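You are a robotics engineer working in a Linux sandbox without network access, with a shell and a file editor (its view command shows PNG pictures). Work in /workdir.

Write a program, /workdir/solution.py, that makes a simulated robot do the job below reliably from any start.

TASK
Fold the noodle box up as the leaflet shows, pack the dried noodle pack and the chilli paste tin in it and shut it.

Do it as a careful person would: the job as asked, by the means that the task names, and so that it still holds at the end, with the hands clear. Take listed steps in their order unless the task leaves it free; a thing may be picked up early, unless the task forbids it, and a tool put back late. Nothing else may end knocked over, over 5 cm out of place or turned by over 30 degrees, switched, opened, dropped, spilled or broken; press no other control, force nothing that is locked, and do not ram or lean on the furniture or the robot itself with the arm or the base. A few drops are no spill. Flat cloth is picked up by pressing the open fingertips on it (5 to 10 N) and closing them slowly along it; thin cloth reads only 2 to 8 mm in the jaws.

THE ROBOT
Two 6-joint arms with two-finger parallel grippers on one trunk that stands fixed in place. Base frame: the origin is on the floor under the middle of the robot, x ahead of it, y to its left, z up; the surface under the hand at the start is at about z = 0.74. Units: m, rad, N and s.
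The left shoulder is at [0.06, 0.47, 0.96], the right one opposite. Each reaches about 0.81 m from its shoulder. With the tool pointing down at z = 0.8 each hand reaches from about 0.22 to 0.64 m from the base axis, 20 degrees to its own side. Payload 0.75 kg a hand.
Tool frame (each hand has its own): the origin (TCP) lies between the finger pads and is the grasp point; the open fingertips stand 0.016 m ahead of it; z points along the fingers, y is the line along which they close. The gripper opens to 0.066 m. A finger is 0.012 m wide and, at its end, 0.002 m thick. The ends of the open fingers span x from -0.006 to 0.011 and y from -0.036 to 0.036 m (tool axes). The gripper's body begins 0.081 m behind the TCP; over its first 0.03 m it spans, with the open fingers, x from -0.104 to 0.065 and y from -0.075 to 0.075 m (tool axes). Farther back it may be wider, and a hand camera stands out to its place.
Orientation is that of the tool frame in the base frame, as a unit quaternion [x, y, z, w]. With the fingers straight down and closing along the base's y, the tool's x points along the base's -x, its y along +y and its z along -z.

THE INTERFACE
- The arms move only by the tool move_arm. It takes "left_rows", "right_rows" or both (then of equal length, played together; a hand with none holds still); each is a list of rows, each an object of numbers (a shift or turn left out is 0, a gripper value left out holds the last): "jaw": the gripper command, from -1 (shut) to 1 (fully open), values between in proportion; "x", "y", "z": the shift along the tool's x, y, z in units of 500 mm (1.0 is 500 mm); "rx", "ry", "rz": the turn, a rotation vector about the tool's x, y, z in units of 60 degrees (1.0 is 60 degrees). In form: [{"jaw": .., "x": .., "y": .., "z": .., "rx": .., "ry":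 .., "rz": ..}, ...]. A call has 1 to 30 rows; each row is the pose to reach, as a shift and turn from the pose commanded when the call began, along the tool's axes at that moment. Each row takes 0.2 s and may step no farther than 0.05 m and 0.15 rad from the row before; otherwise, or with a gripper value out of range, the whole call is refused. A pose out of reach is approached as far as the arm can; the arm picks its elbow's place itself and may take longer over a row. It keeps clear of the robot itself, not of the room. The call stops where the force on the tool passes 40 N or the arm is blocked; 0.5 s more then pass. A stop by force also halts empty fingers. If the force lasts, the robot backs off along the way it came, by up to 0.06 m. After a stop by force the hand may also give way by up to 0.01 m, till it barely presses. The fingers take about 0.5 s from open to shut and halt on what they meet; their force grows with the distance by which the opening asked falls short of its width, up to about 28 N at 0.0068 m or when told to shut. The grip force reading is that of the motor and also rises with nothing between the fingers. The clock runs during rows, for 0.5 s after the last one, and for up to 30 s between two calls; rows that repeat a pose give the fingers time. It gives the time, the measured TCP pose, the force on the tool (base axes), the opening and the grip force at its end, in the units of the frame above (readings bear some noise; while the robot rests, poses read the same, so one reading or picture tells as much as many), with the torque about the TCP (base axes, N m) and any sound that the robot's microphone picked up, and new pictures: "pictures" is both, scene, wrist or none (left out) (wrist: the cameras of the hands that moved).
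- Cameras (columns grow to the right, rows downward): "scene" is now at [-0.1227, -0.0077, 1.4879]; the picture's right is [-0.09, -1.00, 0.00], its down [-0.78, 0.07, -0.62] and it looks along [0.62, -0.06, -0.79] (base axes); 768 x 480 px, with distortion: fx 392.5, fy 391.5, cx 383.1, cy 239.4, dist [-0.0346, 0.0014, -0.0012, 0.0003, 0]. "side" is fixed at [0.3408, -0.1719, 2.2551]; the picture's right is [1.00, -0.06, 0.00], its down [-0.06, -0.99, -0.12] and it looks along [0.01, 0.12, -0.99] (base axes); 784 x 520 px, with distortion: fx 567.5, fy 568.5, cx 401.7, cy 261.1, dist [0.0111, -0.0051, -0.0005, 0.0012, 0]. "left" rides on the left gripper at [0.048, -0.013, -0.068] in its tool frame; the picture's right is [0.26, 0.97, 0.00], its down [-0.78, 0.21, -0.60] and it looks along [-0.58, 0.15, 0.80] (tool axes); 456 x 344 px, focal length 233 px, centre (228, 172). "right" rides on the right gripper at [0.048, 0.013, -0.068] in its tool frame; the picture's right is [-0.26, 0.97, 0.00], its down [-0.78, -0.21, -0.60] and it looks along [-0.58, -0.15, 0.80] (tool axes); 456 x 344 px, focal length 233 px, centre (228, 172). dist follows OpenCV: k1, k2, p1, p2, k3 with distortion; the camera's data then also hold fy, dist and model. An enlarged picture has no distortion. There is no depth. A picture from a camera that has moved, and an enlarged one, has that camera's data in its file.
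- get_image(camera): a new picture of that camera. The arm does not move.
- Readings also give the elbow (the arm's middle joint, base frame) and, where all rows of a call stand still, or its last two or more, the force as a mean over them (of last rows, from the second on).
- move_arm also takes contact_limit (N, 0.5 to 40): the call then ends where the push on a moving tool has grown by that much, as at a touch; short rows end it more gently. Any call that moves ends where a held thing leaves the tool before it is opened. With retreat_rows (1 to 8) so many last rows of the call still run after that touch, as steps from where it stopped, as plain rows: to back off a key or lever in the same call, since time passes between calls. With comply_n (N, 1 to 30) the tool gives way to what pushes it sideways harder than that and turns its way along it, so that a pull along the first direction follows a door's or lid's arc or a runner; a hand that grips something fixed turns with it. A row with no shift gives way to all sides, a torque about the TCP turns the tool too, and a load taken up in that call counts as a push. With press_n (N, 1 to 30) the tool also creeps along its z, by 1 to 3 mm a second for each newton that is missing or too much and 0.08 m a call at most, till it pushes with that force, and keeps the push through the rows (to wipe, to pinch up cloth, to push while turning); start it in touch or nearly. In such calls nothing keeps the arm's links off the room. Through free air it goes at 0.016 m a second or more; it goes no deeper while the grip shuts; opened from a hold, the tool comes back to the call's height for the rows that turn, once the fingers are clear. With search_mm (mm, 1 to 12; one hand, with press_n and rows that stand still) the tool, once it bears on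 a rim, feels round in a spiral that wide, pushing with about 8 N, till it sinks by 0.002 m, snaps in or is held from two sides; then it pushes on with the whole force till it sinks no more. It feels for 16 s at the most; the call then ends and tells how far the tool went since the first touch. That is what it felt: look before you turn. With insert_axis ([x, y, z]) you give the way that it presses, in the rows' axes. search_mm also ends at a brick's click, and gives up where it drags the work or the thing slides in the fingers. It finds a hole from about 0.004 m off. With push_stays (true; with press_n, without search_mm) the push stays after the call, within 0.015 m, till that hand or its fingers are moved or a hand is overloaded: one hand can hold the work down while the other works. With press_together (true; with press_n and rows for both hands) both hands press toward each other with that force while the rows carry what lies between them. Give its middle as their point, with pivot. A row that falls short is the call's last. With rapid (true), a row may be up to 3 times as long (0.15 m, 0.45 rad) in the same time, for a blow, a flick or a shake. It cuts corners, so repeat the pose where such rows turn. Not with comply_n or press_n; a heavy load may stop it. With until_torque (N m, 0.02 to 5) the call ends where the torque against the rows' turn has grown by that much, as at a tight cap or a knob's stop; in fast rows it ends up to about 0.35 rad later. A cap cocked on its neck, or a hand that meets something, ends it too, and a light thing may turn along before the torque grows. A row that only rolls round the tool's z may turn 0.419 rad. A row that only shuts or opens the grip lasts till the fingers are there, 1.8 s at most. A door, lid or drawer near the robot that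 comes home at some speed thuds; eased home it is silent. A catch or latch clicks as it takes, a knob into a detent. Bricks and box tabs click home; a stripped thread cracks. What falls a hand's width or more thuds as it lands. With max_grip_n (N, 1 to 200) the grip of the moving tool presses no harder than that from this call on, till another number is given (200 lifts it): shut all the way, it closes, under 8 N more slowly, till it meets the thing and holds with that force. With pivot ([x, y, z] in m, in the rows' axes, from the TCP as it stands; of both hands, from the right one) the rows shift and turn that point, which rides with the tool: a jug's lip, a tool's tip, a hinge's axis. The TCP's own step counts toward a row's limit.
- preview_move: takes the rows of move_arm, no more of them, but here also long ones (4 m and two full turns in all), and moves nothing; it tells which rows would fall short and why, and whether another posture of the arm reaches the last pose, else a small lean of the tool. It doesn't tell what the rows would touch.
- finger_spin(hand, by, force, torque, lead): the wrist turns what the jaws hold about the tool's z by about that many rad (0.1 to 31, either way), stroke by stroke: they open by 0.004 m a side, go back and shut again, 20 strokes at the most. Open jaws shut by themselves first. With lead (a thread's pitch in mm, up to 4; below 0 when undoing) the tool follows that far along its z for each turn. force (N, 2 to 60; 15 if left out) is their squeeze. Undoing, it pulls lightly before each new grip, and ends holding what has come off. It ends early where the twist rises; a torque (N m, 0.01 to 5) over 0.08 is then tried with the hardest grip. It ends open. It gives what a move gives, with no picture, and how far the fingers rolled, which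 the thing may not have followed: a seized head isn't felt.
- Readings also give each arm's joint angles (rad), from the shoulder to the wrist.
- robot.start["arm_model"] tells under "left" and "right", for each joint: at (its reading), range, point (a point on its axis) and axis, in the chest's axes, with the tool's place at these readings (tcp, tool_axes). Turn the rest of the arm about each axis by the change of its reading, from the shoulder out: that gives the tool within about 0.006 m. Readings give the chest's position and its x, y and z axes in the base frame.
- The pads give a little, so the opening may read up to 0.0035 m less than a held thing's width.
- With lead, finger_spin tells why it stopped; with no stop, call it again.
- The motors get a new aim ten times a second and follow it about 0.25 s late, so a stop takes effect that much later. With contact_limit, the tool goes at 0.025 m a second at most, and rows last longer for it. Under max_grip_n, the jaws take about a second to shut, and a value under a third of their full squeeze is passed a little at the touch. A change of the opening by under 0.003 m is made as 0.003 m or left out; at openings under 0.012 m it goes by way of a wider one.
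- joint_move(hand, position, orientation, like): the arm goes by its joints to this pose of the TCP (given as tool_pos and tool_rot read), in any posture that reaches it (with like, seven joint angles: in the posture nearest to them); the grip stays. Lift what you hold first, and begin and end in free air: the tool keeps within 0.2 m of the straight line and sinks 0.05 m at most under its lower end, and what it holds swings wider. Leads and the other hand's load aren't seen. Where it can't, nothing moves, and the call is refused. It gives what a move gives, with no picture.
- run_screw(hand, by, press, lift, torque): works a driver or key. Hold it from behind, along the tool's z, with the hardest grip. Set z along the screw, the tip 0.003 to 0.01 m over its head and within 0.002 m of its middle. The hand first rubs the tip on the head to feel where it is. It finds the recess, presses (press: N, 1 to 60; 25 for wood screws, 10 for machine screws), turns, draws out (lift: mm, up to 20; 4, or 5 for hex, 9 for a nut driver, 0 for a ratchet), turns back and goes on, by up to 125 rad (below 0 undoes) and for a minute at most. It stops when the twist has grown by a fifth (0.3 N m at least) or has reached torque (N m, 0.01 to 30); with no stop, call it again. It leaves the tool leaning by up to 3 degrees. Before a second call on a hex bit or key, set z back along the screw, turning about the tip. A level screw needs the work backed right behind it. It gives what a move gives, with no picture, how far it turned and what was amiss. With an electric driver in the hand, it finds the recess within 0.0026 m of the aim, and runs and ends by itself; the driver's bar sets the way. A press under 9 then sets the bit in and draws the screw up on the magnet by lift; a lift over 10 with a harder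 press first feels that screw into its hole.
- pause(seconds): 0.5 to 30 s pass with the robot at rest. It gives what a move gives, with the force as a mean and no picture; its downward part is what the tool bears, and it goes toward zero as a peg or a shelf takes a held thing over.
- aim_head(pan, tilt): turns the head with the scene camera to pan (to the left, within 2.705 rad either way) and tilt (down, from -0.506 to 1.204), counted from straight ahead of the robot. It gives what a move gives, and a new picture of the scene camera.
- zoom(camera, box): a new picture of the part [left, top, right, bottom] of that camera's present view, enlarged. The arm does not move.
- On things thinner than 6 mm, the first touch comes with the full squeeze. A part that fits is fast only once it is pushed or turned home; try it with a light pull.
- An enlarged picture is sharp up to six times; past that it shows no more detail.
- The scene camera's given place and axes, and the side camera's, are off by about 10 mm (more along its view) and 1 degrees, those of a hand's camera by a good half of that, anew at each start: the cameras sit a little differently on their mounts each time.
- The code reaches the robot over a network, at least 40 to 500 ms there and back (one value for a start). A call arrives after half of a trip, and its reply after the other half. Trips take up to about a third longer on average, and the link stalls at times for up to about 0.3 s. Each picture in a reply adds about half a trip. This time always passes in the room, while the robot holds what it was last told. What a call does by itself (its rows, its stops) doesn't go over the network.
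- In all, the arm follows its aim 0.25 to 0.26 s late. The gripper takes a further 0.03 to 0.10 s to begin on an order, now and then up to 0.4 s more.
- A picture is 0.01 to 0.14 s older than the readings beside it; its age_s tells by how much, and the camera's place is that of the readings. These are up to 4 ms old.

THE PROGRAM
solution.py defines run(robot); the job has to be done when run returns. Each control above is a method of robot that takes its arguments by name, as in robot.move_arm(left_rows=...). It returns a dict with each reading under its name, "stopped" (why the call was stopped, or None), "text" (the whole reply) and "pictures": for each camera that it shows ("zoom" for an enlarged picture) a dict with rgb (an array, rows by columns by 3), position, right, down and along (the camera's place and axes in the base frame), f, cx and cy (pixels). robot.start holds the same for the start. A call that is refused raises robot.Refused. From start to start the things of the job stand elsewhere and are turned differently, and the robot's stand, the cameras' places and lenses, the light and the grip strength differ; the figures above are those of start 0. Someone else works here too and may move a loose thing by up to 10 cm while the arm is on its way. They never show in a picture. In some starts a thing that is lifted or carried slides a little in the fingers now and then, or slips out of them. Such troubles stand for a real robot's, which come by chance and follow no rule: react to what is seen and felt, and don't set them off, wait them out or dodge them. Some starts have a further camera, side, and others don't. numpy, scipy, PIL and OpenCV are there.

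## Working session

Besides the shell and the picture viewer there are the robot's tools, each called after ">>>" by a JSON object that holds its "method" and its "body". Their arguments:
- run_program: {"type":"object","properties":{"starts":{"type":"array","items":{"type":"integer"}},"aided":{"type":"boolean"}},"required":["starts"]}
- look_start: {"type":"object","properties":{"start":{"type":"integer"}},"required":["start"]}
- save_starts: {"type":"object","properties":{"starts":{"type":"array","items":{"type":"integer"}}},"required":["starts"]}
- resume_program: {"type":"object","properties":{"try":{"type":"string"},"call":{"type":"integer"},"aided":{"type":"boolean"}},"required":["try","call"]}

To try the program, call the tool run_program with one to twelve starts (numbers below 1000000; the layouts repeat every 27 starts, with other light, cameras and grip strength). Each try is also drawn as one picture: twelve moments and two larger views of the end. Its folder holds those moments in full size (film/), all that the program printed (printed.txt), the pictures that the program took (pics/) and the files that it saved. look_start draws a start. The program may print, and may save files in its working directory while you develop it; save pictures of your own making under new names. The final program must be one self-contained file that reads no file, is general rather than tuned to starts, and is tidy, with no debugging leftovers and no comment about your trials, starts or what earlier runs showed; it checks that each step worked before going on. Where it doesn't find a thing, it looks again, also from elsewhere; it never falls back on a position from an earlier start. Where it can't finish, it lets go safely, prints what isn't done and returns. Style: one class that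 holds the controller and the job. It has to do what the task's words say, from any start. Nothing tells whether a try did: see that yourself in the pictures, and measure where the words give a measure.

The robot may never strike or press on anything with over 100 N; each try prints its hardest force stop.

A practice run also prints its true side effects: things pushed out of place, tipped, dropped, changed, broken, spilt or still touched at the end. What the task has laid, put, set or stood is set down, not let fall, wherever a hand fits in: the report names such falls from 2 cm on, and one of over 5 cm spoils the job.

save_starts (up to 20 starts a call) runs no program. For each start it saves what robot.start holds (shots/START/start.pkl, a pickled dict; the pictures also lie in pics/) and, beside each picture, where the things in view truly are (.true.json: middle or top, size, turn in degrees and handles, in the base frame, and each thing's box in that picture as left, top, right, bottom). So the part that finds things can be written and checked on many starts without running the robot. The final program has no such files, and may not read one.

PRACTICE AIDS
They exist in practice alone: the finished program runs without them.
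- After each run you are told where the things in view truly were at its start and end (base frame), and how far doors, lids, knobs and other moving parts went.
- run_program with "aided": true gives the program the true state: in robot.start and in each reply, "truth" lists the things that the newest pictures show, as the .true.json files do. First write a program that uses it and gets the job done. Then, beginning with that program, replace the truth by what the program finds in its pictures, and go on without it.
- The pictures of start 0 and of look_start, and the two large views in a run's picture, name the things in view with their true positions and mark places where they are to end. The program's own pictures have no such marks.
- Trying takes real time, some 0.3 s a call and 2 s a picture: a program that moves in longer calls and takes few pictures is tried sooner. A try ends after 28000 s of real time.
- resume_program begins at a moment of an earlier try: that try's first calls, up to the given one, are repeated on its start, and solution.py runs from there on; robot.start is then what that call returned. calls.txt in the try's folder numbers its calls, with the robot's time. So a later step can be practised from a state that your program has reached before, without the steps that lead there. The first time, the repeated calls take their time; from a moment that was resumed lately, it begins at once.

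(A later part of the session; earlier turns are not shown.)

>>> {"method": "run_program", "body": {"starts": [108,109,110,111,112,113,114,115,116,117,118,119]}}

```text
start 108: the program ran to its end; ended at 811 s after 341 calls; force stops 0; side effects: none; picture: runs/062_start108/film.png
truly, at the start (base frame, m): noodle box middle [0.349, 0.09, 0.741], turned 15.0 degrees; dried noodle pack middle [0.297, 0.449, 0.749], turned -4.0 degrees; noodle box inside top [0.348, 0.093, 0.742], turned 15.0 degrees; chilli paste tin middle [0.341, -0.455, 0.748], turned -50.0 degrees; noodle box inner wall middle [0.392, -0.066, 0.741], turned to -0.0 degrees (shut 90.0, open 0.0); noodle box wall top middle [0.383, -0.032, 0.741], turned to -0.0 degrees (shut 90.0, open 0.0); noodle box front wall middle [0.373, 0.001, 0.741], turned to -0.0 degrees (shut 90.0, open 0.0); noodle box left front ear middle [0.254, -0.025, 0.741], turned to -0.0 degrees (shut 90.0, open 0.0); noodle box back wall middle [0.324, 0.181, 0.741], turned to -0.0 degrees (shut 90.0, open 0.0); noodle box right back ear middle [0.454, 0.197, 0.741], turned to 0.0 degrees (shut 90.0, open 0.0); noodle box lid middle [0.301, 0.268, 0.741], turned to 0.0 degrees (shut 90.0, open 0.0); noodle box right side middle [0.467, 0.122, 0.741], turned to 0.0 degrees (shut 90.0, open 0.0); noodle box left side middle [0.231, 0.058, 0.741], turned to 0.0 degrees (shut 90.0, open 0.0); noodle box right front ear middle [0.489, 0.039, 0.741], turned to -0.0 degrees (shut 90.0, open 0.0); noodle box lid tongue middle [0.282, 0.336, 0.741], turned to 0.0 degrees (shut 90.0, open 0.0); noodle box left back ear middle [0.205, 0.129, 0.741], turned to 0.0 degrees (shut 90.0, open 0.0)
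truly, at the end (base frame, m): noodle box middle [0.405, -0.024, 0.741], turned 1.0 degrees; dried noodle pack middle [0.403, 0.007, 0.751], turned 180.0 degrees; chilli paste tin middle [0.38, -0.051, 0.75], turned 41.0 degrees; noodle box wall top middle [0.406, -0.082, 0.803], turned to 89.8 degrees (shut 90.0, open 0.0); noodle box lid tongue middle [0.406, -0.082, 0.793], turned to 81.8 degrees (shut 90.0, open 0.0); noodle box left front ear middle [0.342, -0.083, 0.772], turned to 91.6 degrees (shut 90.0, open 0.0); noodle box front wall middle [0.406, -0.086, 0.772], turned to 89.1 degrees (shut 90.0, open 0.0); noodle box inner wall middle [0.406, -0.079, 0.772], turned to 91.4 degrees (shut 90.0, open 0.0); noodle box right front ear middle [0.47, -0.082, 0.772], turned to 91.2 degrees (shut 90.0, open 0.0)
truly, parts that move: noodle box inner wall turns from 90 (shut) to 0 (open) degrees: -0 at the start, -0 to 99.5 on the way, 91.4 at the end; noodle box wall top turns from 90 (shut) to 0 (open) degrees: -0 at the start, -0 to 102.1 on the way, 89.8 at the end; noodle box front wall turns from 90 (shut) to 0 (open) degrees: -0 at the start, -0.4 to 90.4 on the way, 89.1 at the end; noodle box left front ear turns from 90 (shut) to 0 (open) degrees: -0 at the start, -10.6 to 148.9 on the way, 91.6 at the end; noodle box back wall turns from 90 (shut) to 0 (open) degrees: -0 at the start, -0.6 to 90.6 on the way, 90.4 at the end; noodle box right back ear turns from 90 (shut) to 0 (open) degrees: 0 at the start, -4.4 to 151.2 on the way, 90.6 at the end; noodle box lid turns from 90 (shut) to 0 (open) degrees: 0 at the start, -0.1 to 89.7 on the way, 89.7 at the end; noodle box right side turns from 90 (shut) to 0 (open) degrees: 0 at the start, 0 to 147.3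 on the way, 89 at the end
The box is folded, packed and shut.

start 109: the program ran to its end; ended at 863 s after 359 calls; force stops 0; side effects: none; picture: runs/062_start109/film.png
truly, at the start (base frame, m): noodle box middle [0.412, 0.05, 0.741], turned 160.0 degrees; dried noodle pack middle [0.449, 0.437, 0.749], turned -53.0 degrees; noodle box inside top [0.411, 0.047, 0.742], turned 160.0 degrees; chilli paste tin middle [0.337, -0.212, 0.75], turned 42.0 degrees; noodle box lid middle [0.349, -0.123, 0.741], turned to 0.0 degrees (shut 90.0, open 0.0); noodle box back wall middle [0.38, -0.038, 0.741], turned to 0.0 degrees (shut 90.0, open 0.0); noodle box lid tongue middle [0.325, -0.19, 0.741], turned to -0.1 degrees (shut 90.0, open 0.0); noodle box right back ear middle [0.265, 0.023, 0.741], turned to 0.0 degrees (shut 90.0, open 0.0); noodle box left back ear middle [0.507, -0.065, 0.741], turned to 0.0 degrees (shut 90.0, open 0.0); noodle box right side middle [0.297, 0.091, 0.741], turned to -0.0 degrees (shut 90.0, open 0.0); noodle box right front ear middle [0.327, 0.172, 0.741], turned to -0.0 degrees (shut 90.0, open 0.0); noodle box left side middle [0.526, 0.008, 0.741], turned to 0.0 degrees (shut 90.0, open 0.0); noodle box inner wall middle [0.467, 0.202, 0.741], turned to -0.0 degrees (shut 90.0, open 0.0); noodle box wall top middle [0.455, 0.169, 0.741], turned to -0.0 degrees (shut 90.0, open 0.0); noodle box front wall middle [0.443, 0.136, 0.741], turned to -0.0 degrees (shut 90.0, open 0.0); noodle box left front ear middle [0.555, 0.089, 0.741], turned to 0.0 degrees (shut 90.0, open 0.0)
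truly, at the end (base frame, m): noodle box middle [0.413, 0.024, 0.741], turned 179.0 degrees; dried noodle pack middle [0.414, -0.007, 0.751], turned 179.0 degrees; noodle box inside top [0.413, 0.022, 0.742], turned 179.0 degrees; chilli paste tin middle [0.395, 0.051, 0.75], turned -93.0 degrees; noodle box wall top middle [0.414, 0.082, 0.803], turned to 91.1 degrees (shut 90.0, open 0.0); noodle box lid tongue middle [0.414, 0.082, 0.793], turned to 81.6 degrees (shut 90.0, open 0.0); noodle box right front ear middle [0.35, 0.084, 0.772], turned to 91.5 degrees (shut 90.0, open 0.0); noodle box front wall middle [0.415, 0.086, 0.772], turned to 89.1 degrees (shut 90.0, open 0.0); noodle box inner wall middle [0.414, 0.079, 0.772], turned to 90.1 degrees (shut 90.0, open 0.0); noodle box left front ear middle [0.478, 0.082, 0.772], turned to 89.5 degrees (shut 90.0, open 0.0)
truly, parts that move: noodle box lid turns from 90 (shut) to 0 (open) degrees: 0 at the start, -0.1 to 89.8 on the way, 89.8 at the end; noodle box back wall turns from 90 (shut) to 0 (open) degrees: 0 at the start, -0.7 to 90.5 on the way, 90.4 at the end; noodle box lid tongue turns from 90 (shut) to 0 (open) degrees: -0.1 at the start, -0.1 to 115.4 on the way, 81.6 at the end; noodle box right back ear turns from 90 (shut) to 0 (open) degrees: 0 at the start, -0.1 to 141.9 on the way, 90 at the end; noodle box left back ear turns from 90 (shut) to 0 (open) degrees: 0 at the start, -4.6 to 149.6 on the way, 90 at the end; noodle box right side turns from 90 (shut) to 0 (open) degrees: -0 at the start, -0 to 144.6 on the way, 89.1 at the end; noodle box right front ear turns from 90 (shut) to 0 (open) degrees: -0 at the start, -7.4 to 148.4 on the way, 91.5 at the end; noodle box left side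 turns from 90 (shut) to 0 (open) degrees: 0 at the start, 0 to 148.5 on the way, 89.2 at the end
The box is folded, packed and shut.

start 110: the program ran to its end; ended at 1019 s after 369 calls; force stops 0; side effects: none; picture: runs/062_start110/film.png
truly, at the start (base frame, m): noodle box middle [0.383, -0.01, 0.741], turned -25.0 degrees; dried noodle pack middle [0.356, 0.412, 0.749], turned 54.0 degrees; noodle box inside top [0.385, -0.007, 0.742], turned -25.0 degrees; chilli paste tin middle [0.579, -0.218, 0.748], turned 85.0 degrees; noodle box left back ear middle [0.298, 0.112, 0.741], turned to 0.0 degrees (shut 90.0, open 0.0); noodle box wall top middle [0.33, -0.125, 0.741], turned to -0.0 degrees (shut 90.0, open 0.0); noodle box front wall middle [0.344, -0.094, 0.741], turned to -0.0 degrees (shut 90.0, open 0.0); noodle box inner wall middle [0.315, -0.157, 0.741], turned to -0.0 degrees (shut 90.0, open 0.0); noodle box left side middle [0.273, 0.042, 0.741], turned to 0.0 degrees (shut 90.0, open 0.0); noodle box back wall middle [0.423, 0.075, 0.741], turned to -0.0 degrees (shut 90.0, open 0.0); noodle box lid middle [0.461, 0.157, 0.741], turned to 0.0 degrees (shut 90.0, open 0.0); noodle box left front ear middle [0.237, -0.037, 0.741], turned to -0.0 degrees (shut 90.0, open 0.0); noodle box right front ear middle [0.457, -0.14, 0.741], turned to -0.0 degrees (shut 90.0, open 0.0); noodle box lid tongue middle [0.491, 0.221, 0.741], turned to 0.0 degrees (shut 90.0, open 0.0); noodle box right side middle [0.494, -0.062, 0.741], turned to 0.0 degrees (shut 90.0, open 0.0); noodle box right back ear middle [0.532, 0.003, 0.741], turned to 0.0 degrees (shut 90.0, open 0.0)
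truly, at the end (base frame, m): noodle box middle [0.41, -0.023, 0.741], turned 0.0 degrees; dried noodle pack middle [0.406, 0.01, 0.751], turned 180.0 degrees; noodle box inside top [0.409, -0.02, 0.742], turned 0.0 degrees; chilli paste tin middle [0.38, -0.045, 0.75], turned -139.0 degrees; noodle box wall top middle [0.41, -0.081, 0.803], turned to 90.5 degrees (shut 90.0, open 0.0); noodle box lid tongue middle [0.41, -0.081, 0.793], turned to 81.7 degrees (shut 90.0, open 0.0); noodle box left front ear middle [0.346, -0.082, 0.772], turned to 89.7 degrees (shut 90.0, open 0.0); noodle box front wall middle [0.41, -0.085, 0.772], turned to 89.1 degrees (shut 90.0, open 0.0); noodle box inner wall middle [0.41, -0.077, 0.772], turned to 90.7 degrees (shut 90.0, open 0.0); noodle box right front ear middle [0.474, -0.082, 0.772], turned to 89.6 degrees (shut 90.0, open 0.0)
truly, parts that move: noodle box left back ear turns from 90 (shut) to 0 (open) degrees: 0 at the start, -0.3 to 144 on the way, 90 at the end; noodle box wall top turns from 90 (shut) to 0 (open) degrees: -0 at the start, -0 to 101.7 on the way, 90.5 at the end; noodle box front wall turns from 90 (shut) to 0 (open) degrees: -0 at the start, -0.1 to 90.4 on the way, 89.1 at the end; noodle box inner wall turns from 90 (shut) to 0 (open) degrees: -0 at the start, -0.1 to 94.4 on the way, 90.7 at the end; noodle box left side turns from 90 (shut) to 0 (open) degrees: 0 at the start, 0 to 145.9 on the way, 89.1 at the end; noodle box back wall turns from 90 (shut) to 0 (open) degrees: -0 at the start, -0.8 to 90.5 on the way, 90.4 at the end; noodle box lid turns from 90 (shut) to 0 (open) degrees: 0 at the start, -0.1 to 89.8 on the way, 89.8 at the end; noodle box left front ear turns from 90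 (shut) to 0 (open) degrees: -0 at the start, -10 to 149.5 on the way, 89.7 at the end
While clearing the work place: the chilli paste tin is not where it was seen
The box is folded, packed and shut.

start 111: the program ran to its end; ended at 855 s after 367 calls; force stops 0; side effects: none; picture: runs/062_start111/film.png
truly, at the start (base frame, m): noodle box middle [0.339, 0.032, 0.741], turned -146.0 degrees; dried noodle pack middle [0.392, 0.463, 0.749], turned -123.0 degrees; noodle box inside top [0.34, 0.029, 0.742], turned -146.0 degrees; chilli paste tin middle [0.333, -0.255, 0.748], turned 66.0 degrees; noodle box left front ear middle [0.391, 0.171, 0.741], turned to -0.0 degrees (shut 90.0, open 0.0); noodle box left side middle [0.44, 0.1, 0.741], turned to 0.0 degrees (shut 90.0, open 0.0); noodle box back wall middle [0.391, -0.046, 0.741], turned to -0.0 degrees (shut 90.0, open 0.0); noodle box right back ear middle [0.274, -0.103, 0.741], turned to 0.0 degrees (shut 90.0, open 0.0); noodle box lid middle [0.442, -0.121, 0.741], turned to 0.0 degrees (shut 90.0, open 0.0); noodle box right side middle [0.237, -0.037, 0.741], turned to 0.0 degrees (shut 90.0, open 0.0); noodle box wall top middle [0.267, 0.137, 0.741], turned to -0.0 degrees (shut 90.0, open 0.0); noodle box inner wall middle [0.248, 0.166, 0.741], turned to -0.0 degrees (shut 90.0, open 0.0); noodle box front wall middle [0.287, 0.108, 0.741], turned to -0.0 degrees (shut 90.0, open 0.0); noodle box left back ear middle [0.487, 0.042, 0.741], turned to 0.0 degrees (shut 90.0, open 0.0); noodle box lid tongue middle [0.481, -0.179, 0.741], turned to 0.0 degrees (shut 90.0, open 0.0); noodle box right front ear middle [0.189, 0.035, 0.741], turned to -0.0 degrees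 (shut 90.0, open 0.0)
truly, at the end (base frame, m): noodle box middle [0.408, 0.022, 0.741], turned 178.0 degrees; dried noodle pack middle [0.408, -0.009, 0.751], turned -2.0 degrees; noodle box inside top [0.408, 0.019, 0.742], turned 178.0 degrees; chilli paste tin middle [0.385, 0.048, 0.75], turned -71.0 degrees; noodle box wall top middle [0.41, 0.08, 0.803], turned to 90.6 degrees (shut 90.0, open 0.0); noodle box lid tongue middle [0.41, 0.08, 0.793], turned to 81.7 degrees (shut 90.0, open 0.0); noodle box right front ear middle [0.346, 0.082, 0.772], turned to 91.5 degrees (shut 90.0, open 0.0); noodle box front wall middle [0.411, 0.084, 0.772], turned to 89.1 degrees (shut 90.0, open 0.0); noodle box inner wall middle [0.41, 0.076, 0.772], turned to 90.5 degrees (shut 90.0, open 0.0); noodle box left front ear middle [0.475, 0.078, 0.772], turned to 91.2 degrees (shut 90.0, open 0.0)
truly, parts that move: noodle box left front ear turns from 90 (shut) to 0 (open) degrees: -0 at the start, -12.5 to 148.7 on the way, 91.2 at the end; noodle box left side turns from 90 (shut) to 0 (open) degrees: 0 at the start, 0 to 147.2 on the way, 89.1 at the end; noodle box back wall turns from 90 (shut) to 0 (open) degrees: -0 at the start, -0.6 to 90.5 on the way, 90.4 at the end; noodle box right back ear turns from 90 (shut) to 0 (open) degrees: 0 at the start, -0.7 to 148.7 on the way, 90 at the end; noodle box lid turns from 90 (shut) to 0 (open) degrees: 0 at the start, -0.1 to 89.8 on the way, 89.8 at the end; noodle box right side turns from 90 (shut) to 0 (open) degrees: 0 at the start, 0 to 142 on the way, 89.1 at the end; noodle box wall top turns from 90 (shut) to 0 (open) degrees: -0 at the start, -0 to 102.2 on the way, 90.6 at the end; noodle box inner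 wall turns from 90 (shut) to 0 (open) degrees: -0 at the start, -0.1 to 97.3 on the way, 90.5 at the end
The box is folded, packed and shut.

start 112: the program ran to its end; ended at 1022 s after 371 calls; force stops 0; side effects: none; picture: runs/062_start112/film.png
truly, at the start (base frame, m): noodle box middle [0.421, 0.048, 0.741], turned 146.0 degrees; dried noodle pack middle [0.385, 0.323, 0.749], turned -3.0 degrees; noodle box inside top [0.419, 0.045, 0.742], turned 146.0 degrees; chilli paste tin middle [0.517, -0.334, 0.748], turned 82.0 degrees; noodle box right front ear middle [0.367, 0.187, 0.741], turned to -0.0 degrees (shut 90.0, open 0.0); noodle box right side middle [0.319, 0.115, 0.741], turned to 0.0 degrees (shut 90.0, open 0.0); noodle box front wall middle [0.472, 0.125, 0.741], turned to -0.0 degrees (shut 90.0, open 0.0); noodle box wall top middle [0.491, 0.154, 0.741], turned to -0.0 degrees (shut 90.0, open 0.0); noodle box inner wall middle [0.51, 0.183, 0.741], turned to -0.0 degrees (shut 90.0, open 0.0); noodle box lid middle [0.319, -0.106, 0.741], turned to 0.0 degrees (shut 90.0, open 0.0); noodle box lid tongue middle [0.28, -0.165, 0.741], turned to 0.0 degrees (shut 90.0, open 0.0); noodle box right back ear middle [0.272, 0.057, 0.741], turned to 0.0 degrees (shut 90.0, open 0.0); noodle box back wall middle [0.369, -0.03, 0.741], turned to -0.0 degrees (shut 90.0, open 0.0); noodle box left front ear middle [0.57, 0.052, 0.741], turned to -0.0 degrees (shut 90.0, open 0.0); noodle box left back ear middle [0.487, -0.086, 0.741], turned to 0.0 degrees (shut 90.0, open 0.0); noodle box left side middle [0.523, -0.02, 0.741], turned to 0.0 degrees (shut 90.0, open 0.0)
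truly, at the end (base frame, m): noodle box middle [0.408, 0.025, 0.741], turned 178.0 degrees; dried noodle pack middle [0.409, -0.008, 0.751], turned 178.0 degrees; noodle box inside top [0.408, 0.022, 0.742], turned 178.0 degrees; chilli paste tin middle [0.381, 0.051, 0.75], turned -24.0 degrees; noodle box wall top middle [0.41, 0.083, 0.803], turned to 91.9 degrees (shut 90.0, open 0.0); noodle box lid tongue middle [0.41, 0.083, 0.793], turned to 81.6 degrees (shut 90.0, open 0.0); noodle box right front ear middle [0.346, 0.086, 0.772], turned to 89.6 degrees (shut 90.0, open 0.0); noodle box front wall middle [0.41, 0.087, 0.772], turned to 89.2 degrees (shut 90.0, open 0.0); noodle box inner wall middle [0.41, 0.079, 0.772], turned to 89.4 degrees (shut 90.0, open 0.0); noodle box left front ear middle [0.474, 0.082, 0.772], turned to 89.5 degrees (shut 90.0, open 0.0)
truly, parts that move: noodle box right front ear turns from 90 (shut) to 0 (open) degrees: -0 at the start, -7.4 to 149.4 on the way, 89.6 at the end; noodle box right side turns from 90 (shut) to 0 (open) degrees: 0 at the start, 0 to 144.6 on the way, 89.2 at the end; noodle box front wall turns from 90 (shut) to 0 (open) degrees: -0 at the start, -0.1 to 90.4 on the way, 89.2 at the end; noodle box wall top turns from 90 (shut) to 0 (open) degrees: -0 at the start, -0 to 102.3 on the way, 91.9 at the end; noodle box inner wall turns from 90 (shut) to 0 (open) degrees: -0 at the start, -0.1 to 101.2 on the way, 89.4 at the end; noodle box lid turns from 90 (shut) to 0 (open) degrees: 0 at the start, -0.1 to 89.9 on the way, 89.9 at the end; noodle box lid tongue turns from 90 (shut) to 0 (open) degrees: 0 at the start, 0 to 115.2 on the way, 81.6 at the end; noodle box right back ear turns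 from 90 (shut) to 0 (open) degrees: 0 at the start, -0.7 to 144.8 on the way, 89.9 at the end
The box is folded, packed and shut.

start 113: the program ran to its end; ended at 899 s after 376 calls; force stops 0; side effects: none; picture: runs/062_start113/film.png
truly, at the start (base frame, m): noodle box middle [0.371, -0.018, 0.741], turned -40.0 degrees; dried noodle pack middle [0.432, 0.34, 0.749], turned 49.0 degrees; noodle box inside top [0.372, -0.016, 0.742], turned -40.0 degrees; chilli paste tin middle [0.279, -0.37, 0.748], turned -99.0 degrees; noodle box right front ear middle [0.408, -0.163, 0.741], turned to -0.0 degrees (shut 90.0, open 0.0); noodle box wall top middle [0.288, -0.116, 0.741], turned to -0.0 degrees (shut 90.0, open 0.0); noodle box front wall middle [0.311, -0.089, 0.741], turned to -0.0 degrees (shut 90.0, open 0.0); noodle box inner wall middle [0.266, -0.142, 0.741], turned to -0.0 degrees (shut 90.0, open 0.0); noodle box right side middle [0.464, -0.097, 0.741], turned to 0.0 degrees (shut 90.0, open 0.0); noodle box right back ear middle [0.517, -0.045, 0.741], turned to 0.0 degrees (shut 90.0, open 0.0); noodle box left back ear middle [0.32, 0.122, 0.741], turned to 0.0 degrees (shut 90.0, open 0.0); noodle box left front ear middle [0.222, -0.006, 0.741], turned to -0.0 degrees (shut 90.0, open 0.0); noodle box left side middle [0.277, 0.06, 0.741], turned to 0.0 degrees (shut 90.0, open 0.0); noodle box back wall middle [0.431, 0.053, 0.741], turned to -0.0 degrees (shut 90.0, open 0.0); noodle box lid middle [0.489, 0.122, 0.741], turned to 0.0 degrees (shut 90.0, open 0.0); noodle box lid tongue middle [0.535, 0.176, 0.741], turned to 0.0 degrees (shut 90.0, open 0.0)
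truly, at the end (base frame, m): noodle box middle [0.405, -0.028, 0.741], turned 3.0 degrees; dried noodle pack middle [0.405, 0.005, 0.751], turned -177.0 degrees; noodle box inside top [0.405, -0.025, 0.742], turned 3.0 degrees; chilli paste tin middle [0.379, -0.055, 0.75], turned -38.0 degrees; noodle box wall top middle [0.408, -0.086, 0.803], turned to 90.5 degrees (shut 90.0, open 0.0); noodle box lid tongue middle [0.408, -0.086, 0.793], turned to 81.7 degrees (shut 90.0, open 0.0); noodle box left front ear middle [0.344, -0.09, 0.772], turned to 90.2 degrees (shut 90.0, open 0.0); noodle box front wall middle [0.408, -0.09, 0.772], turned to 89.1 degrees (shut 90.0, open 0.0); noodle box inner wall middle [0.408, -0.082, 0.772], turned to 90.6 degrees (shut 90.0, open 0.0); noodle box right front ear middle [0.472, -0.083, 0.772], turned to 90.3 degrees (shut 90.0, open 0.0)
truly, parts that move: noodle box right front ear turns from 90 (shut) to 0 (open) degrees: -0 at the start, -12.4 to 150 on the way, 90.3 at the end; noodle box wall top turns from 90 (shut) to 0 (open) degrees: -0 at the start, -0 to 101.7 on the way, 90.5 at the end; noodle box front wall turns from 90 (shut) to 0 (open) degrees: -0 at the start, -0.2 to 90.4 on the way, 89.1 at the end; noodle box inner wall turns from 90 (shut) to 0 (open) degrees: -0 at the start, -0.1 to 99.1 on the way, 90.6 at the end; noodle box right side turns from 90 (shut) to 0 (open) degrees: 0 at the start, 0 to 147.1 on the way, 89.1 at the end; noodle box right back ear turns from 90 (shut) to 0 (open) degrees: 0 at the start, -3.1 to 150.8 on the way, 91 at the end; noodle box left back ear turns from 90 (shut) to 0 (open) degrees: 0 at the start, -0.6 to 142.5 on the way, 90 at the end; noodle box left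 front ear turns from 90 (shut) to 0 (open) degrees: -0 at the start, -11.1 to 148.4 on the way, 90.2 at the end
The box is folded, packed and shut.

start 114: the program ran to its end; ended at 925 s after 339 calls; force stops 0; side effects: none; picture: runs/062_start114/film.png
truly, at the start (base frame, m): noodle box middle [0.42, -0.045, 0.741], turned 170.0 degrees; dried noodle pack middle [0.367, 0.402, 0.749], turned 80.0 degrees; noodle box inside top [0.419, -0.047, 0.742], turned 170.0 degrees; chilli paste tin middle [0.459, -0.44, 0.748], turned -48.0 degrees; noodle box lid middle [0.389, -0.226, 0.741], turned to 0.0 degrees (shut 90.0, open 0.0); noodle box back wall middle [0.404, -0.137, 0.741], turned to -0.0 degrees (shut 90.0, open 0.0); noodle box lid tongue middle [0.377, -0.296, 0.741], turned to 0.0 degrees (shut 90.0, open 0.0); noodle box left back ear middle [0.535, -0.14, 0.741], turned to 0.0 degrees (shut 90.0, open 0.0); noodle box right back ear middle [0.28, -0.097, 0.741], turned to 0.0 degrees (shut 90.0, open 0.0); noodle box left side middle [0.54, -0.065, 0.741], turned to 0.0 degrees (shut 90.0, open 0.0); noodle box right side middle [0.299, -0.024, 0.741], turned to 0.0 degrees (shut 90.0, open 0.0); noodle box right front ear middle [0.314, 0.061, 0.741], turned to -0.0 degrees (shut 90.0, open 0.0); noodle box front wall middle [0.435, 0.046, 0.741], turned to -0.0 degrees (shut 90.0, open 0.0); noodle box left front ear middle [0.554, 0.02, 0.741], turned to -0.0 degrees (shut 90.0, open 0.0); noodle box wall top middle [0.441, 0.081, 0.741], turned to -0.0 degrees (shut 90.0, open 0.0); noodle box inner wall middle [0.447, 0.115, 0.741], turned to -0.0 degrees (shut 90.0, open 0.0)
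truly, at the end (base frame, m): noodle box middle [0.407, 0.018, 0.741], turned 178.0 degrees; dried noodle pack middle [0.408, -0.012, 0.751], turned -2.0 degrees; noodle box inside top [0.407, 0.015, 0.742], turned 178.0 degrees; chilli paste tin middle [0.382, 0.044, 0.75], turned -139.0 degrees; noodle box wall top middle [0.409, 0.076, 0.803], turned to 91.4 degrees (shut 90.0, open 0.0); noodle box lid tongue middle [0.409, 0.076, 0.793], turned to 81.5 degrees (shut 90.0, open 0.0); noodle box right front ear middle [0.345, 0.079, 0.772], turned to 90.1 degrees (shut 90.0, open 0.0); noodle box front wall middle [0.409, 0.079, 0.772], turned to 89.2 degrees (shut 90.0, open 0.0); noodle box inner wall middle [0.409, 0.072, 0.772], turned to 89.8 degrees (shut 90.0, open 0.0); noodle box left front ear middle [0.473, 0.074, 0.772], turned to 90.3 degrees (shut 90.0, open 0.0)
truly, parts that move: noodle box lid turns from 90 (shut) to 0 (open) degrees: 0 at the start, -0.1 to 89.9 on the way, 89.9 at the end; noodle box back wall turns from 90 (shut) to 0 (open) degrees: -0 at the start, -1.1 to 90.5 on the way, 90.3 at the end; noodle box lid tongue turns from 90 (shut) to 0 (open) degrees: 0 at the start, 0 to 115 on the way, 81.5 at the end; noodle box left back ear turns from 90 (shut) to 0 (open) degrees: 0 at the start, 0 to 144.3 on the way, 89.9 at the end; noodle box right back ear turns from 90 (shut) to 0 (open) degrees: 0 at the start, 0 to 148 on the way, 89.9 at the end; noodle box left side turns from 90 (shut) to 0 (open) degrees: 0 at the start, 0 to 147.3 on the way, 89.2 at the end; noodle box right side turns from 90 (shut) to 0 (open) degrees: 0 at the start, 0 to 146.5 on the way, 89.2 at the end; noodle box right front ear turns from 90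 (shut) to 0 (open) degrees: -0 at the start, -11.3 to 149 on the way, 90.1 at the end
The box is folded, packed and shut.

start 115: the program ran to its end; ended at 891 s after 365 calls; force stops 0; side effects: none; picture: runs/062_start115/film.png
truly, at the start (base frame, m): noodle box middle [0.375, -0.042, 0.741], turned -171.0 degrees; dried noodle pack middle [0.363, 0.346, 0.749], turned 82.0 degrees; noodle box inside top [0.375, -0.045, 0.742], turned -171.0 degrees; chilli paste tin middle [0.397, -0.331, 0.75], turned -90.0 degrees; noodle box right back ear middle [0.259, -0.136, 0.741], turned to 0.0 degrees (shut 90.0, open 0.0); noodle box back wall middle [0.39, -0.134, 0.741], turned to 0.0 degrees (shut 90.0, open 0.0); noodle box inner wall middle [0.35, 0.118, 0.741], turned to -0.0 degrees (shut 90.0, open 0.0); noodle box right side middle [0.254, -0.061, 0.741], turned to 0.0 degrees (shut 90.0, open 0.0); noodle box wall top middle [0.355, 0.084, 0.741], turned to -0.0 degrees (shut 90.0, open 0.0); noodle box lid middle [0.404, -0.224, 0.741], turned to 0.0 degrees (shut 90.0, open 0.0); noodle box front wall middle [0.36, 0.049, 0.741], turned to 0.0 degrees (shut 90.0, open 0.0); noodle box right front ear middle [0.241, 0.024, 0.741], turned to -0.0 degrees (shut 90.0, open 0.0); noodle box lid tongue middle [0.415, -0.294, 0.741], turned to -0.0 degrees (shut 90.0, open 0.0); noodle box left back ear middle [0.514, -0.096, 0.741], turned to 0.0 degrees (shut 90.0, open 0.0); noodle box left front ear middle [0.482, 0.062, 0.741], turned to -0.0 degrees (shut 90.0, open 0.0); noodle box left side middle [0.496, -0.023, 0.741], turned to -0.0 degrees (shut 90.0, open 0.0)
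truly, at the end (base frame, m): noodle box middle [0.409, 0.015, 0.741], turned 178.0 degrees; dried noodle pack middle [0.409, -0.018, 0.751], turned -3.0 degrees; noodle box inside top [0.409, 0.012, 0.742], turned 178.0 degrees; chilli paste tin middle [0.384, 0.041, 0.75], turned 148.0 degrees; noodle box wall top middle [0.411, 0.073, 0.803], turned to 90.3 degrees (shut 90.0, open 0.0); noodle box lid tongue middle [0.411, 0.072, 0.793], turned to 81.7 degrees (shut 90.0, open 0.0); noodle box right front ear middle [0.347, 0.076, 0.772], turned to 89.9 degrees (shut 90.0, open 0.0); noodle box front wall middle [0.412, 0.076, 0.772], turned to 89.1 degrees (shut 90.0, open 0.0); noodle box inner wall middle [0.411, 0.069, 0.772], turned to 90.9 degrees (shut 90.0, open 0.0); noodle box left front ear middle [0.475, 0.071, 0.772], turned to 89.9 degrees (shut 90.0, open 0.0); noodle box right back ear middle [0.331, -0.041, 0.779], turned to 90.0 degrees (shut 90.0, open 0.0)
truly, parts that move: noodle box right back ear turns from 90 (shut) to 0 (open) degrees: 0 at the start, 0 to 144.3 on the way, 90 at the end; noodle box back wall turns from 90 (shut) to 0 (open) degrees: 0 at the start, -0.7 to 90.5 on the way, 90.4 at the end; noodle box inner wall turns from 90 (shut) to 0 (open) degrees: -0 at the start, -0 to 104.3 on the way, 90.9 at the end; noodle box right side turns from 90 (shut) to 0 (open) degrees: 0 at the start, 0 to 145.8 on the way, 89 at the end; noodle box wall top turns from 90 (shut) to 0 (open) degrees: -0 at the start, -0 to 102 on the way, 90.3 at the end; noodle box lid turns from 90 (shut) to 0 (open) degrees: 0 at the start, -0.2 to 89.8 on the way, 89.8 at the end; noodle box front wall turns from 90 (shut) to 0 (open) degrees: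 0 at the start, -0.1 to 90.4 on the way, 89.1 at the end; noodle box right front ear turns from 90 (shut) to 0 (open) degrees: -0 at the start, -9.7 to 149.2 on the way, 89.9 at the end
The box is folded, packed and shut.

start 116: the program ran to its end; ended at 836 s after 346 calls; force stops 0; side effects: none; picture: runs/062_start116/film.png
truly, at the start (base frame, m): noodle box middle [0.436, 0.047, 0.741], turned 173.0 degrees; dried noodle pack middle [0.568, 0.292, 0.749], turned -54.0 degrees; noodle box inside top [0.435, 0.044, 0.742], turned 173.0 degrees; chilli paste tin middle [0.317, -0.319, 0.748], turned -157.0 degrees; noodle box right back ear middle [0.299, -0.012, 0.741], turned to 0.0 degrees (shut 90.0, open 0.0); noodle box lid middle [0.414, -0.136, 0.741], turned to 0.0 degrees (shut 90.0, open 0.0); noodle box back wall middle [0.425, -0.046, 0.741], turned to -0.0 degrees (shut 90.0, open 0.0); noodle box lid tongue middle [0.406, -0.206, 0.741], turned to 0.0 degrees (shut 90.0, open 0.0); noodle box right side middle [0.314, 0.061, 0.741], turned to 0.0 degrees (shut 90.0, open 0.0); noodle box right front ear middle [0.325, 0.147, 0.741], turned to -0.0 degrees (shut 90.0, open 0.0); noodle box left back ear middle [0.555, -0.043, 0.741], turned to 0.0 degrees (shut 90.0, open 0.0); noodle box left side middle [0.557, 0.032, 0.741], turned to 0.0 degrees (shut 90.0, open 0.0); noodle box front wall middle [0.447, 0.138, 0.741], turned to -0.0 degrees (shut 90.0, open 0.0); noodle box wall top middle [0.451, 0.173, 0.741], turned to -0.0 degrees (shut 90.0, open 0.0); noodle box inner wall middle [0.455, 0.207, 0.741], turned to -0.0 degrees (shut 90.0, open 0.0); noodle box left front ear middle [0.567, 0.118, 0.741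], turned to -0.0 degrees (shut 90.0, open 0.0)
truly, at the end (base frame, m): noodle box middle [0.406, 0.02, 0.741], turned 179.0 degrees; dried noodle pack middle [0.406, -0.014, 0.751], turned -1.0 degrees; noodle box inside top [0.406, 0.017, 0.742], turned 179.0 degrees; chilli paste tin middle [0.382, 0.045, 0.75], turned 81.0 degrees; noodle box wall top middle [0.407, 0.078, 0.803], turned to 90.4 degrees (shut 90.0, open 0.0); noodle box lid tongue middle [0.407, 0.078, 0.793], turned to 81.7 degrees (shut 90.0, open 0.0); noodle box right front ear middle [0.343, 0.08, 0.772], turned to 89.8 degrees (shut 90.0, open 0.0); noodle box front wall middle [0.407, 0.082, 0.772], turned to 89.1 degrees (shut 90.0, open 0.0); noodle box inner wall middle [0.407, 0.074, 0.772], turned to 90.8 degrees (shut 90.0, open 0.0); noodle box left front ear middle [0.471, 0.078, 0.772], turned to 89.8 degrees (shut 90.0, open 0.0); noodle box right back ear middle [0.329, -0.038, 0.779], turned to 90.0 degrees (shut 90.0, open 0.0)
truly, parts that move: noodle box right back ear turns from 90 (shut) to 0 (open) degrees: 0 at the start, 0 to 145.2 on the way, 90 at the end; noodle box lid turns from 90 (shut) to 0 (open) degrees: 0 at the start, -0.1 to 89.8 on the way, 89.8 at the end; noodle box back wall turns from 90 (shut) to 0 (open) degrees: -0 at the start, -0.7 to 90.5 on the way, 90.4 at the end; noodle box lid tongue turns from 90 (shut) to 0 (open) degrees: 0 at the start, 0 to 114.9 on the way, 81.7 at the end; noodle box right side turns from 90 (shut) to 0 (open) degrees: 0 at the start, 0 to 144.6 on the way, 89.1 at the end; noodle box right front ear turns from 90 (shut) to 0 (open) degrees: -0 at the start, -7.3 to 148.4 on the way, 89.8 at the end; noodle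 box left back ear turns from 90 (shut) to 0 (open) degrees: 0 at the start, -0.3 to 150.1 on the way, 90 at the end; noodle box left side turns from 90 (shut) to 0 (open) degrees: 0 at the start, 0 to 147.2 on the way, 89.1 at the end
The box is folded, packed and shut.

start 117: the program ran to its end; ended at 829 s after 366 calls; force stops 0; side effects: none; picture: runs/062_start117/film.png
truly, at the start (base frame, m): noodle box middle [0.455, 0.039, 0.741], turned 180.0 degrees; dried noodle pack middle [0.473, 0.302, 0.749], turned -168.0 degrees; noodle box inside top [0.455, 0.036, 0.742], turned 180.0 degrees; chilli paste tin middle [0.54, -0.267, 0.748], turned -127.0 degrees; noodle box right front ear middle [0.333, 0.126, 0.741], turned to -0.0 degrees (shut 90.0, open 0.0); noodle box right side middle [0.332, 0.039, 0.741], turned to 0.0 degrees (shut 90.0, open 0.0); noodle box right back ear middle [0.325, -0.035, 0.741], turned to 0.0 degrees (shut 90.0, open 0.0); noodle box front wall middle [0.455, 0.131, 0.741], turned to -0.0 degrees (shut 90.0, open 0.0); noodle box wall top middle [0.455, 0.166, 0.741], turned to -0.0 degrees (shut 90.0, open 0.0); noodle box inner wall middle [0.456, 0.201, 0.741], turned to -0.0 degrees (shut 90.0, open 0.0); noodle box back wall middle [0.454, -0.055, 0.741], turned to -0.0 degrees (shut 90.0, open 0.0); noodle box lid middle [0.453, -0.145, 0.741], turned to 0.0 degrees (shut 90.0, open 0.0); noodle box lid tongue middle [0.453, -0.216, 0.741], turned to 0.0 degrees (shut 90.0, open 0.0); noodle box left front ear middle [0.577, 0.124, 0.741], turned to -0.0 degrees (shut 90.0, open 0.0); noodle box left back ear middle [0.583, -0.037, 0.741], turned to 0.0 degrees (shut 90.0, open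 0.0); noodle box left side middle [0.577, 0.038, 0.741], turned to 0.0 degrees (shut 90.0, open 0.0)
truly, at the end (base frame, m): noodle box middle [0.409, 0.017, 0.741], turned 179.0 degrees; dried noodle pack middle [0.409, -0.016, 0.751], turned -1.0 degrees; noodle box inside top [0.409, 0.014, 0.742], turned 179.0 degrees; chilli paste tin middle [0.387, 0.042, 0.75], turned 114.0 degrees; noodle box wall top middle [0.41, 0.075, 0.803], turned to 89.9 degrees (shut 90.0, open 0.0); noodle box lid tongue middle [0.41, 0.075, 0.793], turned to 81.7 degrees (shut 90.0, open 0.0); noodle box right front ear middle [0.345, 0.076, 0.772], turned to 91.4 degrees (shut 90.0, open 0.0); noodle box front wall middle [0.41, 0.079, 0.772], turned to 89.1 degrees (shut 90.0, open 0.0); noodle box inner wall middle [0.409, 0.071, 0.772], turned to 91.3 degrees (shut 90.0, open 0.0); noodle box left front ear middle [0.474, 0.074, 0.772], turned to 91.2 degrees (shut 90.0, open 0.0)
truly, parts that move: noodle box right front ear turns from 90 (shut) to 0 (open) degrees: -0 at the start, -8.8 to 149.6 on the way, 91.4 at the end; noodle box right side turns from 90 (shut) to 0 (open) degrees: 0 at the start, 0 to 145.3 on the way, 89 at the end; noodle box right back ear turns from 90 (shut) to 0 (open) degrees: 0 at the start, -0.3 to 147.7 on the way, 90 at the end; noodle box front wall turns from 90 (shut) to 0 (open) degrees: -0 at the start, -0.1 to 90.4 on the way, 89.1 at the end; noodle box wall top turns from 90 (shut) to 0 (open) degrees: -0 at the start, -0 to 101.5 on the way, 89.9 at the end; noodle box inner wall turns from 90 (shut) to 0 (open) degrees: -0 at the start, -0.1 to 98.2 on the way, 91.3 at the end; noodle box back wall turns from 90 (shut) to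 0 (open) degrees: -0 at the start, -0.6 to 90.5 on the way, 90.4 at the end; noodle box lid turns from 90 (shut) to 0 (open) degrees: 0 at the start, -0.1 to 89.7 on the way, 89.7 at the end
The box is folded, packed and shut.

start 118: the program ran to its end; ended at 883 s after 347 calls; force stops 0; side effects: none; picture: runs/062_start118/film.png
truly, at the start (base frame, m): noodle box middle [0.377, 0.103, 0.741], turned -179.0 degrees; dried noodle pack middle [0.547, 0.346, 0.749], turned -39.0 degrees; noodle box inside top [0.377, 0.1, 0.742], turned -179.0 degrees; chilli paste tin middle [0.409, -0.337, 0.748], turned 180.0 degrees; noodle box inner wall middle [0.372, 0.265, 0.741], turned to -0.0 degrees (shut 90.0, open 0.0); noodle box wall top middle [0.373, 0.23, 0.741], turned to -0.0 degrees (shut 90.0, open 0.0); noodle box front wall middle [0.374, 0.195, 0.741], turned to -0.0 degrees (shut 90.0, open 0.0); noodle box left front ear middle [0.496, 0.192, 0.741], turned to -0.0 degrees (shut 90.0, open 0.0); noodle box right front ear middle [0.253, 0.186, 0.741], turned to -0.0 degrees (shut 90.0, open 0.0); noodle box lid middle [0.381, -0.081, 0.741], turned to 0.0 degrees (shut 90.0, open 0.0); noodle box right back ear middle [0.249, 0.025, 0.741], turned to 0.0 degrees (shut 90.0, open 0.0); noodle box left side middle [0.499, 0.106, 0.741], turned to 0.0 degrees (shut 90.0, open 0.0); noodle box right side middle [0.254, 0.1, 0.741], turned to 0.0 degrees (shut 90.0, open 0.0); noodle box back wall middle [0.379, 0.01, 0.741], turned to -0.0 degrees (shut 90.0, open 0.0); noodle box lid tongue middle [0.383, -0.152, 0.741], turned to 0.0 degrees (shut 90.0, open 0.0); noodle box left back ear middle [0.507, 0.031, 0.741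], turned to 0.0 degrees (shut 90.0, open 0.0)
truly, at the end (base frame, m): noodle box middle [0.414, 0.021, 0.741], turned 179.0 degrees; dried noodle pack middle [0.412, -0.012, 0.751], turned -1.0 degrees; noodle box inside top [0.414, 0.019, 0.742], turned 179.0 degrees; chilli paste tin middle [0.391, 0.048, 0.75], turned 87.0 degrees; noodle box wall top middle [0.415, 0.079, 0.803], turned to 90.0 degrees (shut 90.0, open 0.0); noodle box lid tongue middle [0.415, 0.079, 0.793], turned to 81.7 degrees (shut 90.0, open 0.0); noodle box right front ear middle [0.351, 0.081, 0.772], turned to 91.4 degrees (shut 90.0, open 0.0); noodle box front wall middle [0.415, 0.083, 0.772], turned to 89.1 degrees (shut 90.0, open 0.0); noodle box inner wall middle [0.415, 0.076, 0.772], turned to 91.1 degrees (shut 90.0, open 0.0); noodle box left front ear middle [0.479, 0.078, 0.772], turned to 91.1 degrees (shut 90.0, open 0.0)
truly, parts that move: noodle box inner wall turns from 90 (shut) to 0 (open) degrees: -0 at the start, -0.1 to 96.4 on the way, 91.1 at the end; noodle box wall top turns from 90 (shut) to 0 (open) degrees: -0 at the start, -0 to 102 on the way, 90 at the end; noodle box front wall turns from 90 (shut) to 0 (open) degrees: -0 at the start, -0.1 to 90.4 on the way, 89.1 at the end; noodle box left front ear turns from 90 (shut) to 0 (open) degrees: -0 at the start, -15.9 to 150.5 on the way, 91.1 at the end; noodle box right front ear turns from 90 (shut) to 0 (open) degrees: -0 at the start, -9.4 to 148.4 on the way, 91.4 at the end; noodle box lid turns from 90 (shut) to 0 (open) degrees: 0 at the start, -0.1 to 89.7 on the way, 89.7 at the end; noodle box right back ear turns from 90 (shut) to 0 (open) degrees: 0 at the start, -0.2 to 143.9 on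 the way, 90 at the end; noodle box left side turns from 90 (shut) to 0 (open) degrees: 0 at the start, 0 to 148.7 on the way, 89 at the end
While clearing the work place: the chilli paste tin is not where it was seen
The box is folded, packed and shut.

start 119: the program ran to its end; ended at 825 s after 347 calls; force stops 0; side effects: none; picture: runs/062_start119/film.png
truly, at the start (base frame, m): noodle box middle [0.37, 0.105, 0.741], turned -155.0 degrees; dried noodle pack middle [0.365, 0.444, 0.749], turned -118.0 degrees; noodle box inside top [0.371, 0.103, 0.742], turned -155.0 degrees; chilli paste tin middle [0.518, -0.339, 0.748], turned -59.0 degrees; noodle box right back ear middle [0.285, -0.017, 0.741], turned to 0.0 degrees (shut 90.0, open 0.0); noodle box lid middle [0.448, -0.061, 0.741], turned to 0.0 degrees (shut 90.0, open 0.0); noodle box back wall middle [0.409, 0.021, 0.741], turned to -0.0 degrees (shut 90.0, open 0.0); noodle box left front ear middle [0.444, 0.235, 0.741], turned to -0.0 degrees (shut 90.0, open 0.0); noodle box lid tongue middle [0.478, -0.125, 0.741], turned to 0.0 degrees (shut 90.0, open 0.0); noodle box right side middle [0.259, 0.054, 0.741], turned to 0.0 degrees (shut 90.0, open 0.0); noodle box inner wall middle [0.301, 0.252, 0.741], turned to -0.0 degrees (shut 90.0, open 0.0); noodle box wall top middle [0.316, 0.221, 0.741], turned to -0.0 degrees (shut 90.0, open 0.0); noodle box front wall middle [0.331, 0.189, 0.741], turned to -0.0 degrees (shut 90.0, open 0.0); noodle box left side middle [0.48, 0.157, 0.741], turned to 0.0 degrees (shut 90.0, open 0.0); noodle box left back ear middle [0.518, 0.092, 0.741], turned to 0.0 degrees (shut 90.0, open 0.0); noodle box right front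 ear middle [0.223, 0.132, 0.741], turned to -0.0 degrees (shut 90.0, open 0.0)
truly, at the end (base frame, m): noodle box middle [0.409, 0.025, 0.741], turned 179.0 degrees; dried noodle pack middle [0.408, -0.008, 0.751], turned -1.0 degrees; chilli paste tin middle [0.384, 0.051, 0.75], turned -165.0 degrees; noodle box wall top middle [0.409, 0.082, 0.803], turned to 91.1 degrees (shut 90.0, open 0.0); noodle box lid tongue middle [0.409, 0.082, 0.793], turned to 81.6 degrees (shut 90.0, open 0.0); noodle box right front ear middle [0.345, 0.084, 0.772], turned to 89.7 degrees (shut 90.0, open 0.0); noodle box front wall middle [0.409, 0.086, 0.772], turned to 89.2 degrees (shut 90.0, open 0.0); noodle box inner wall middle [0.409, 0.079, 0.772], turned to 90.1 degrees (shut 90.0, open 0.0); noodle box left front ear middle [0.473, 0.083, 0.772], turned to 89.7 degrees (shut 90.0, open 0.0); noodle box right back ear middle [0.333, -0.034, 0.779], turned to 89.9 degrees (shut 90.0, open 0.0)
truly, parts that move: noodle box right back ear turns from 90 (shut) to 0 (open) degrees: 0 at the start, -1.1 to 142.3 on the way, 89.9 at the end; noodle box lid turns from 90 (shut) to 0 (open) degrees: 0 at the start, -0.2 to 89.9 on the way, 89.9 at the end; noodle box back wall turns from 90 (shut) to 0 (open) degrees: -0 at the start, -1 to 90.5 on the way, 90.3 at the end; noodle box left front ear turns from 90 (shut) to 0 (open) degrees: -0 at the start, -14.1 to 149.5 on the way, 89.7 at the end; noodle box lid tongue turns from 90 (shut) to 0 (open) degrees: 0 at the start, 0 to 115.9 on the way, 81.6 at the end; noodle box right side turns from 90 (shut) to 0 (open) degrees: 0 at the start, 0 to 144.7 on the way, 89.1 at the end; noodle box inner wall turns from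 90 (shut) to 0 (open) degrees: -0 at the start, -0.1 to 96.4 on the way, 90.1 at the end; noodle box wall top turns from 90 (shut) to 0 (open) degrees: -0 at the start, -0 to 102.1 on the way, 91.1 at the end
The box is folded, packed and shut.
```

```bash
cd /workdir; cp solution.py dev/solution_062.py; ls runs/062_start110 runs/062_start110/film; ls tmp | head -80; ls start0/pics
```

```text
runs/062_start110:
calls.txt
film
film.png
pics
printed.txt
solution.py

runs/062_start110/film:
00_0s.png
01_50s.png
02_89s.png
03_146s.png
04_199s.png
05_270s.png
06_431s.png
07_569s.png
08_710s.png
09_867s.png
10_917s.png
11_1019s.png
bad.pkl
c.py
e.py
extra.py
fing.png
g.png
job.py
leaf.png
nip.py
ov0.jpg
ov1.jpg
ov2.jpg
plans.jpg
poses.pkl
rect.png
sheet.jpg
t1.py
t2.py
tt.pkl
v.py
v2.py
x.py
000_left.json
000_left.png
000_right.json
000_right.png
000_scene.json
000_scene.png
000_side.json
000_side.png
```

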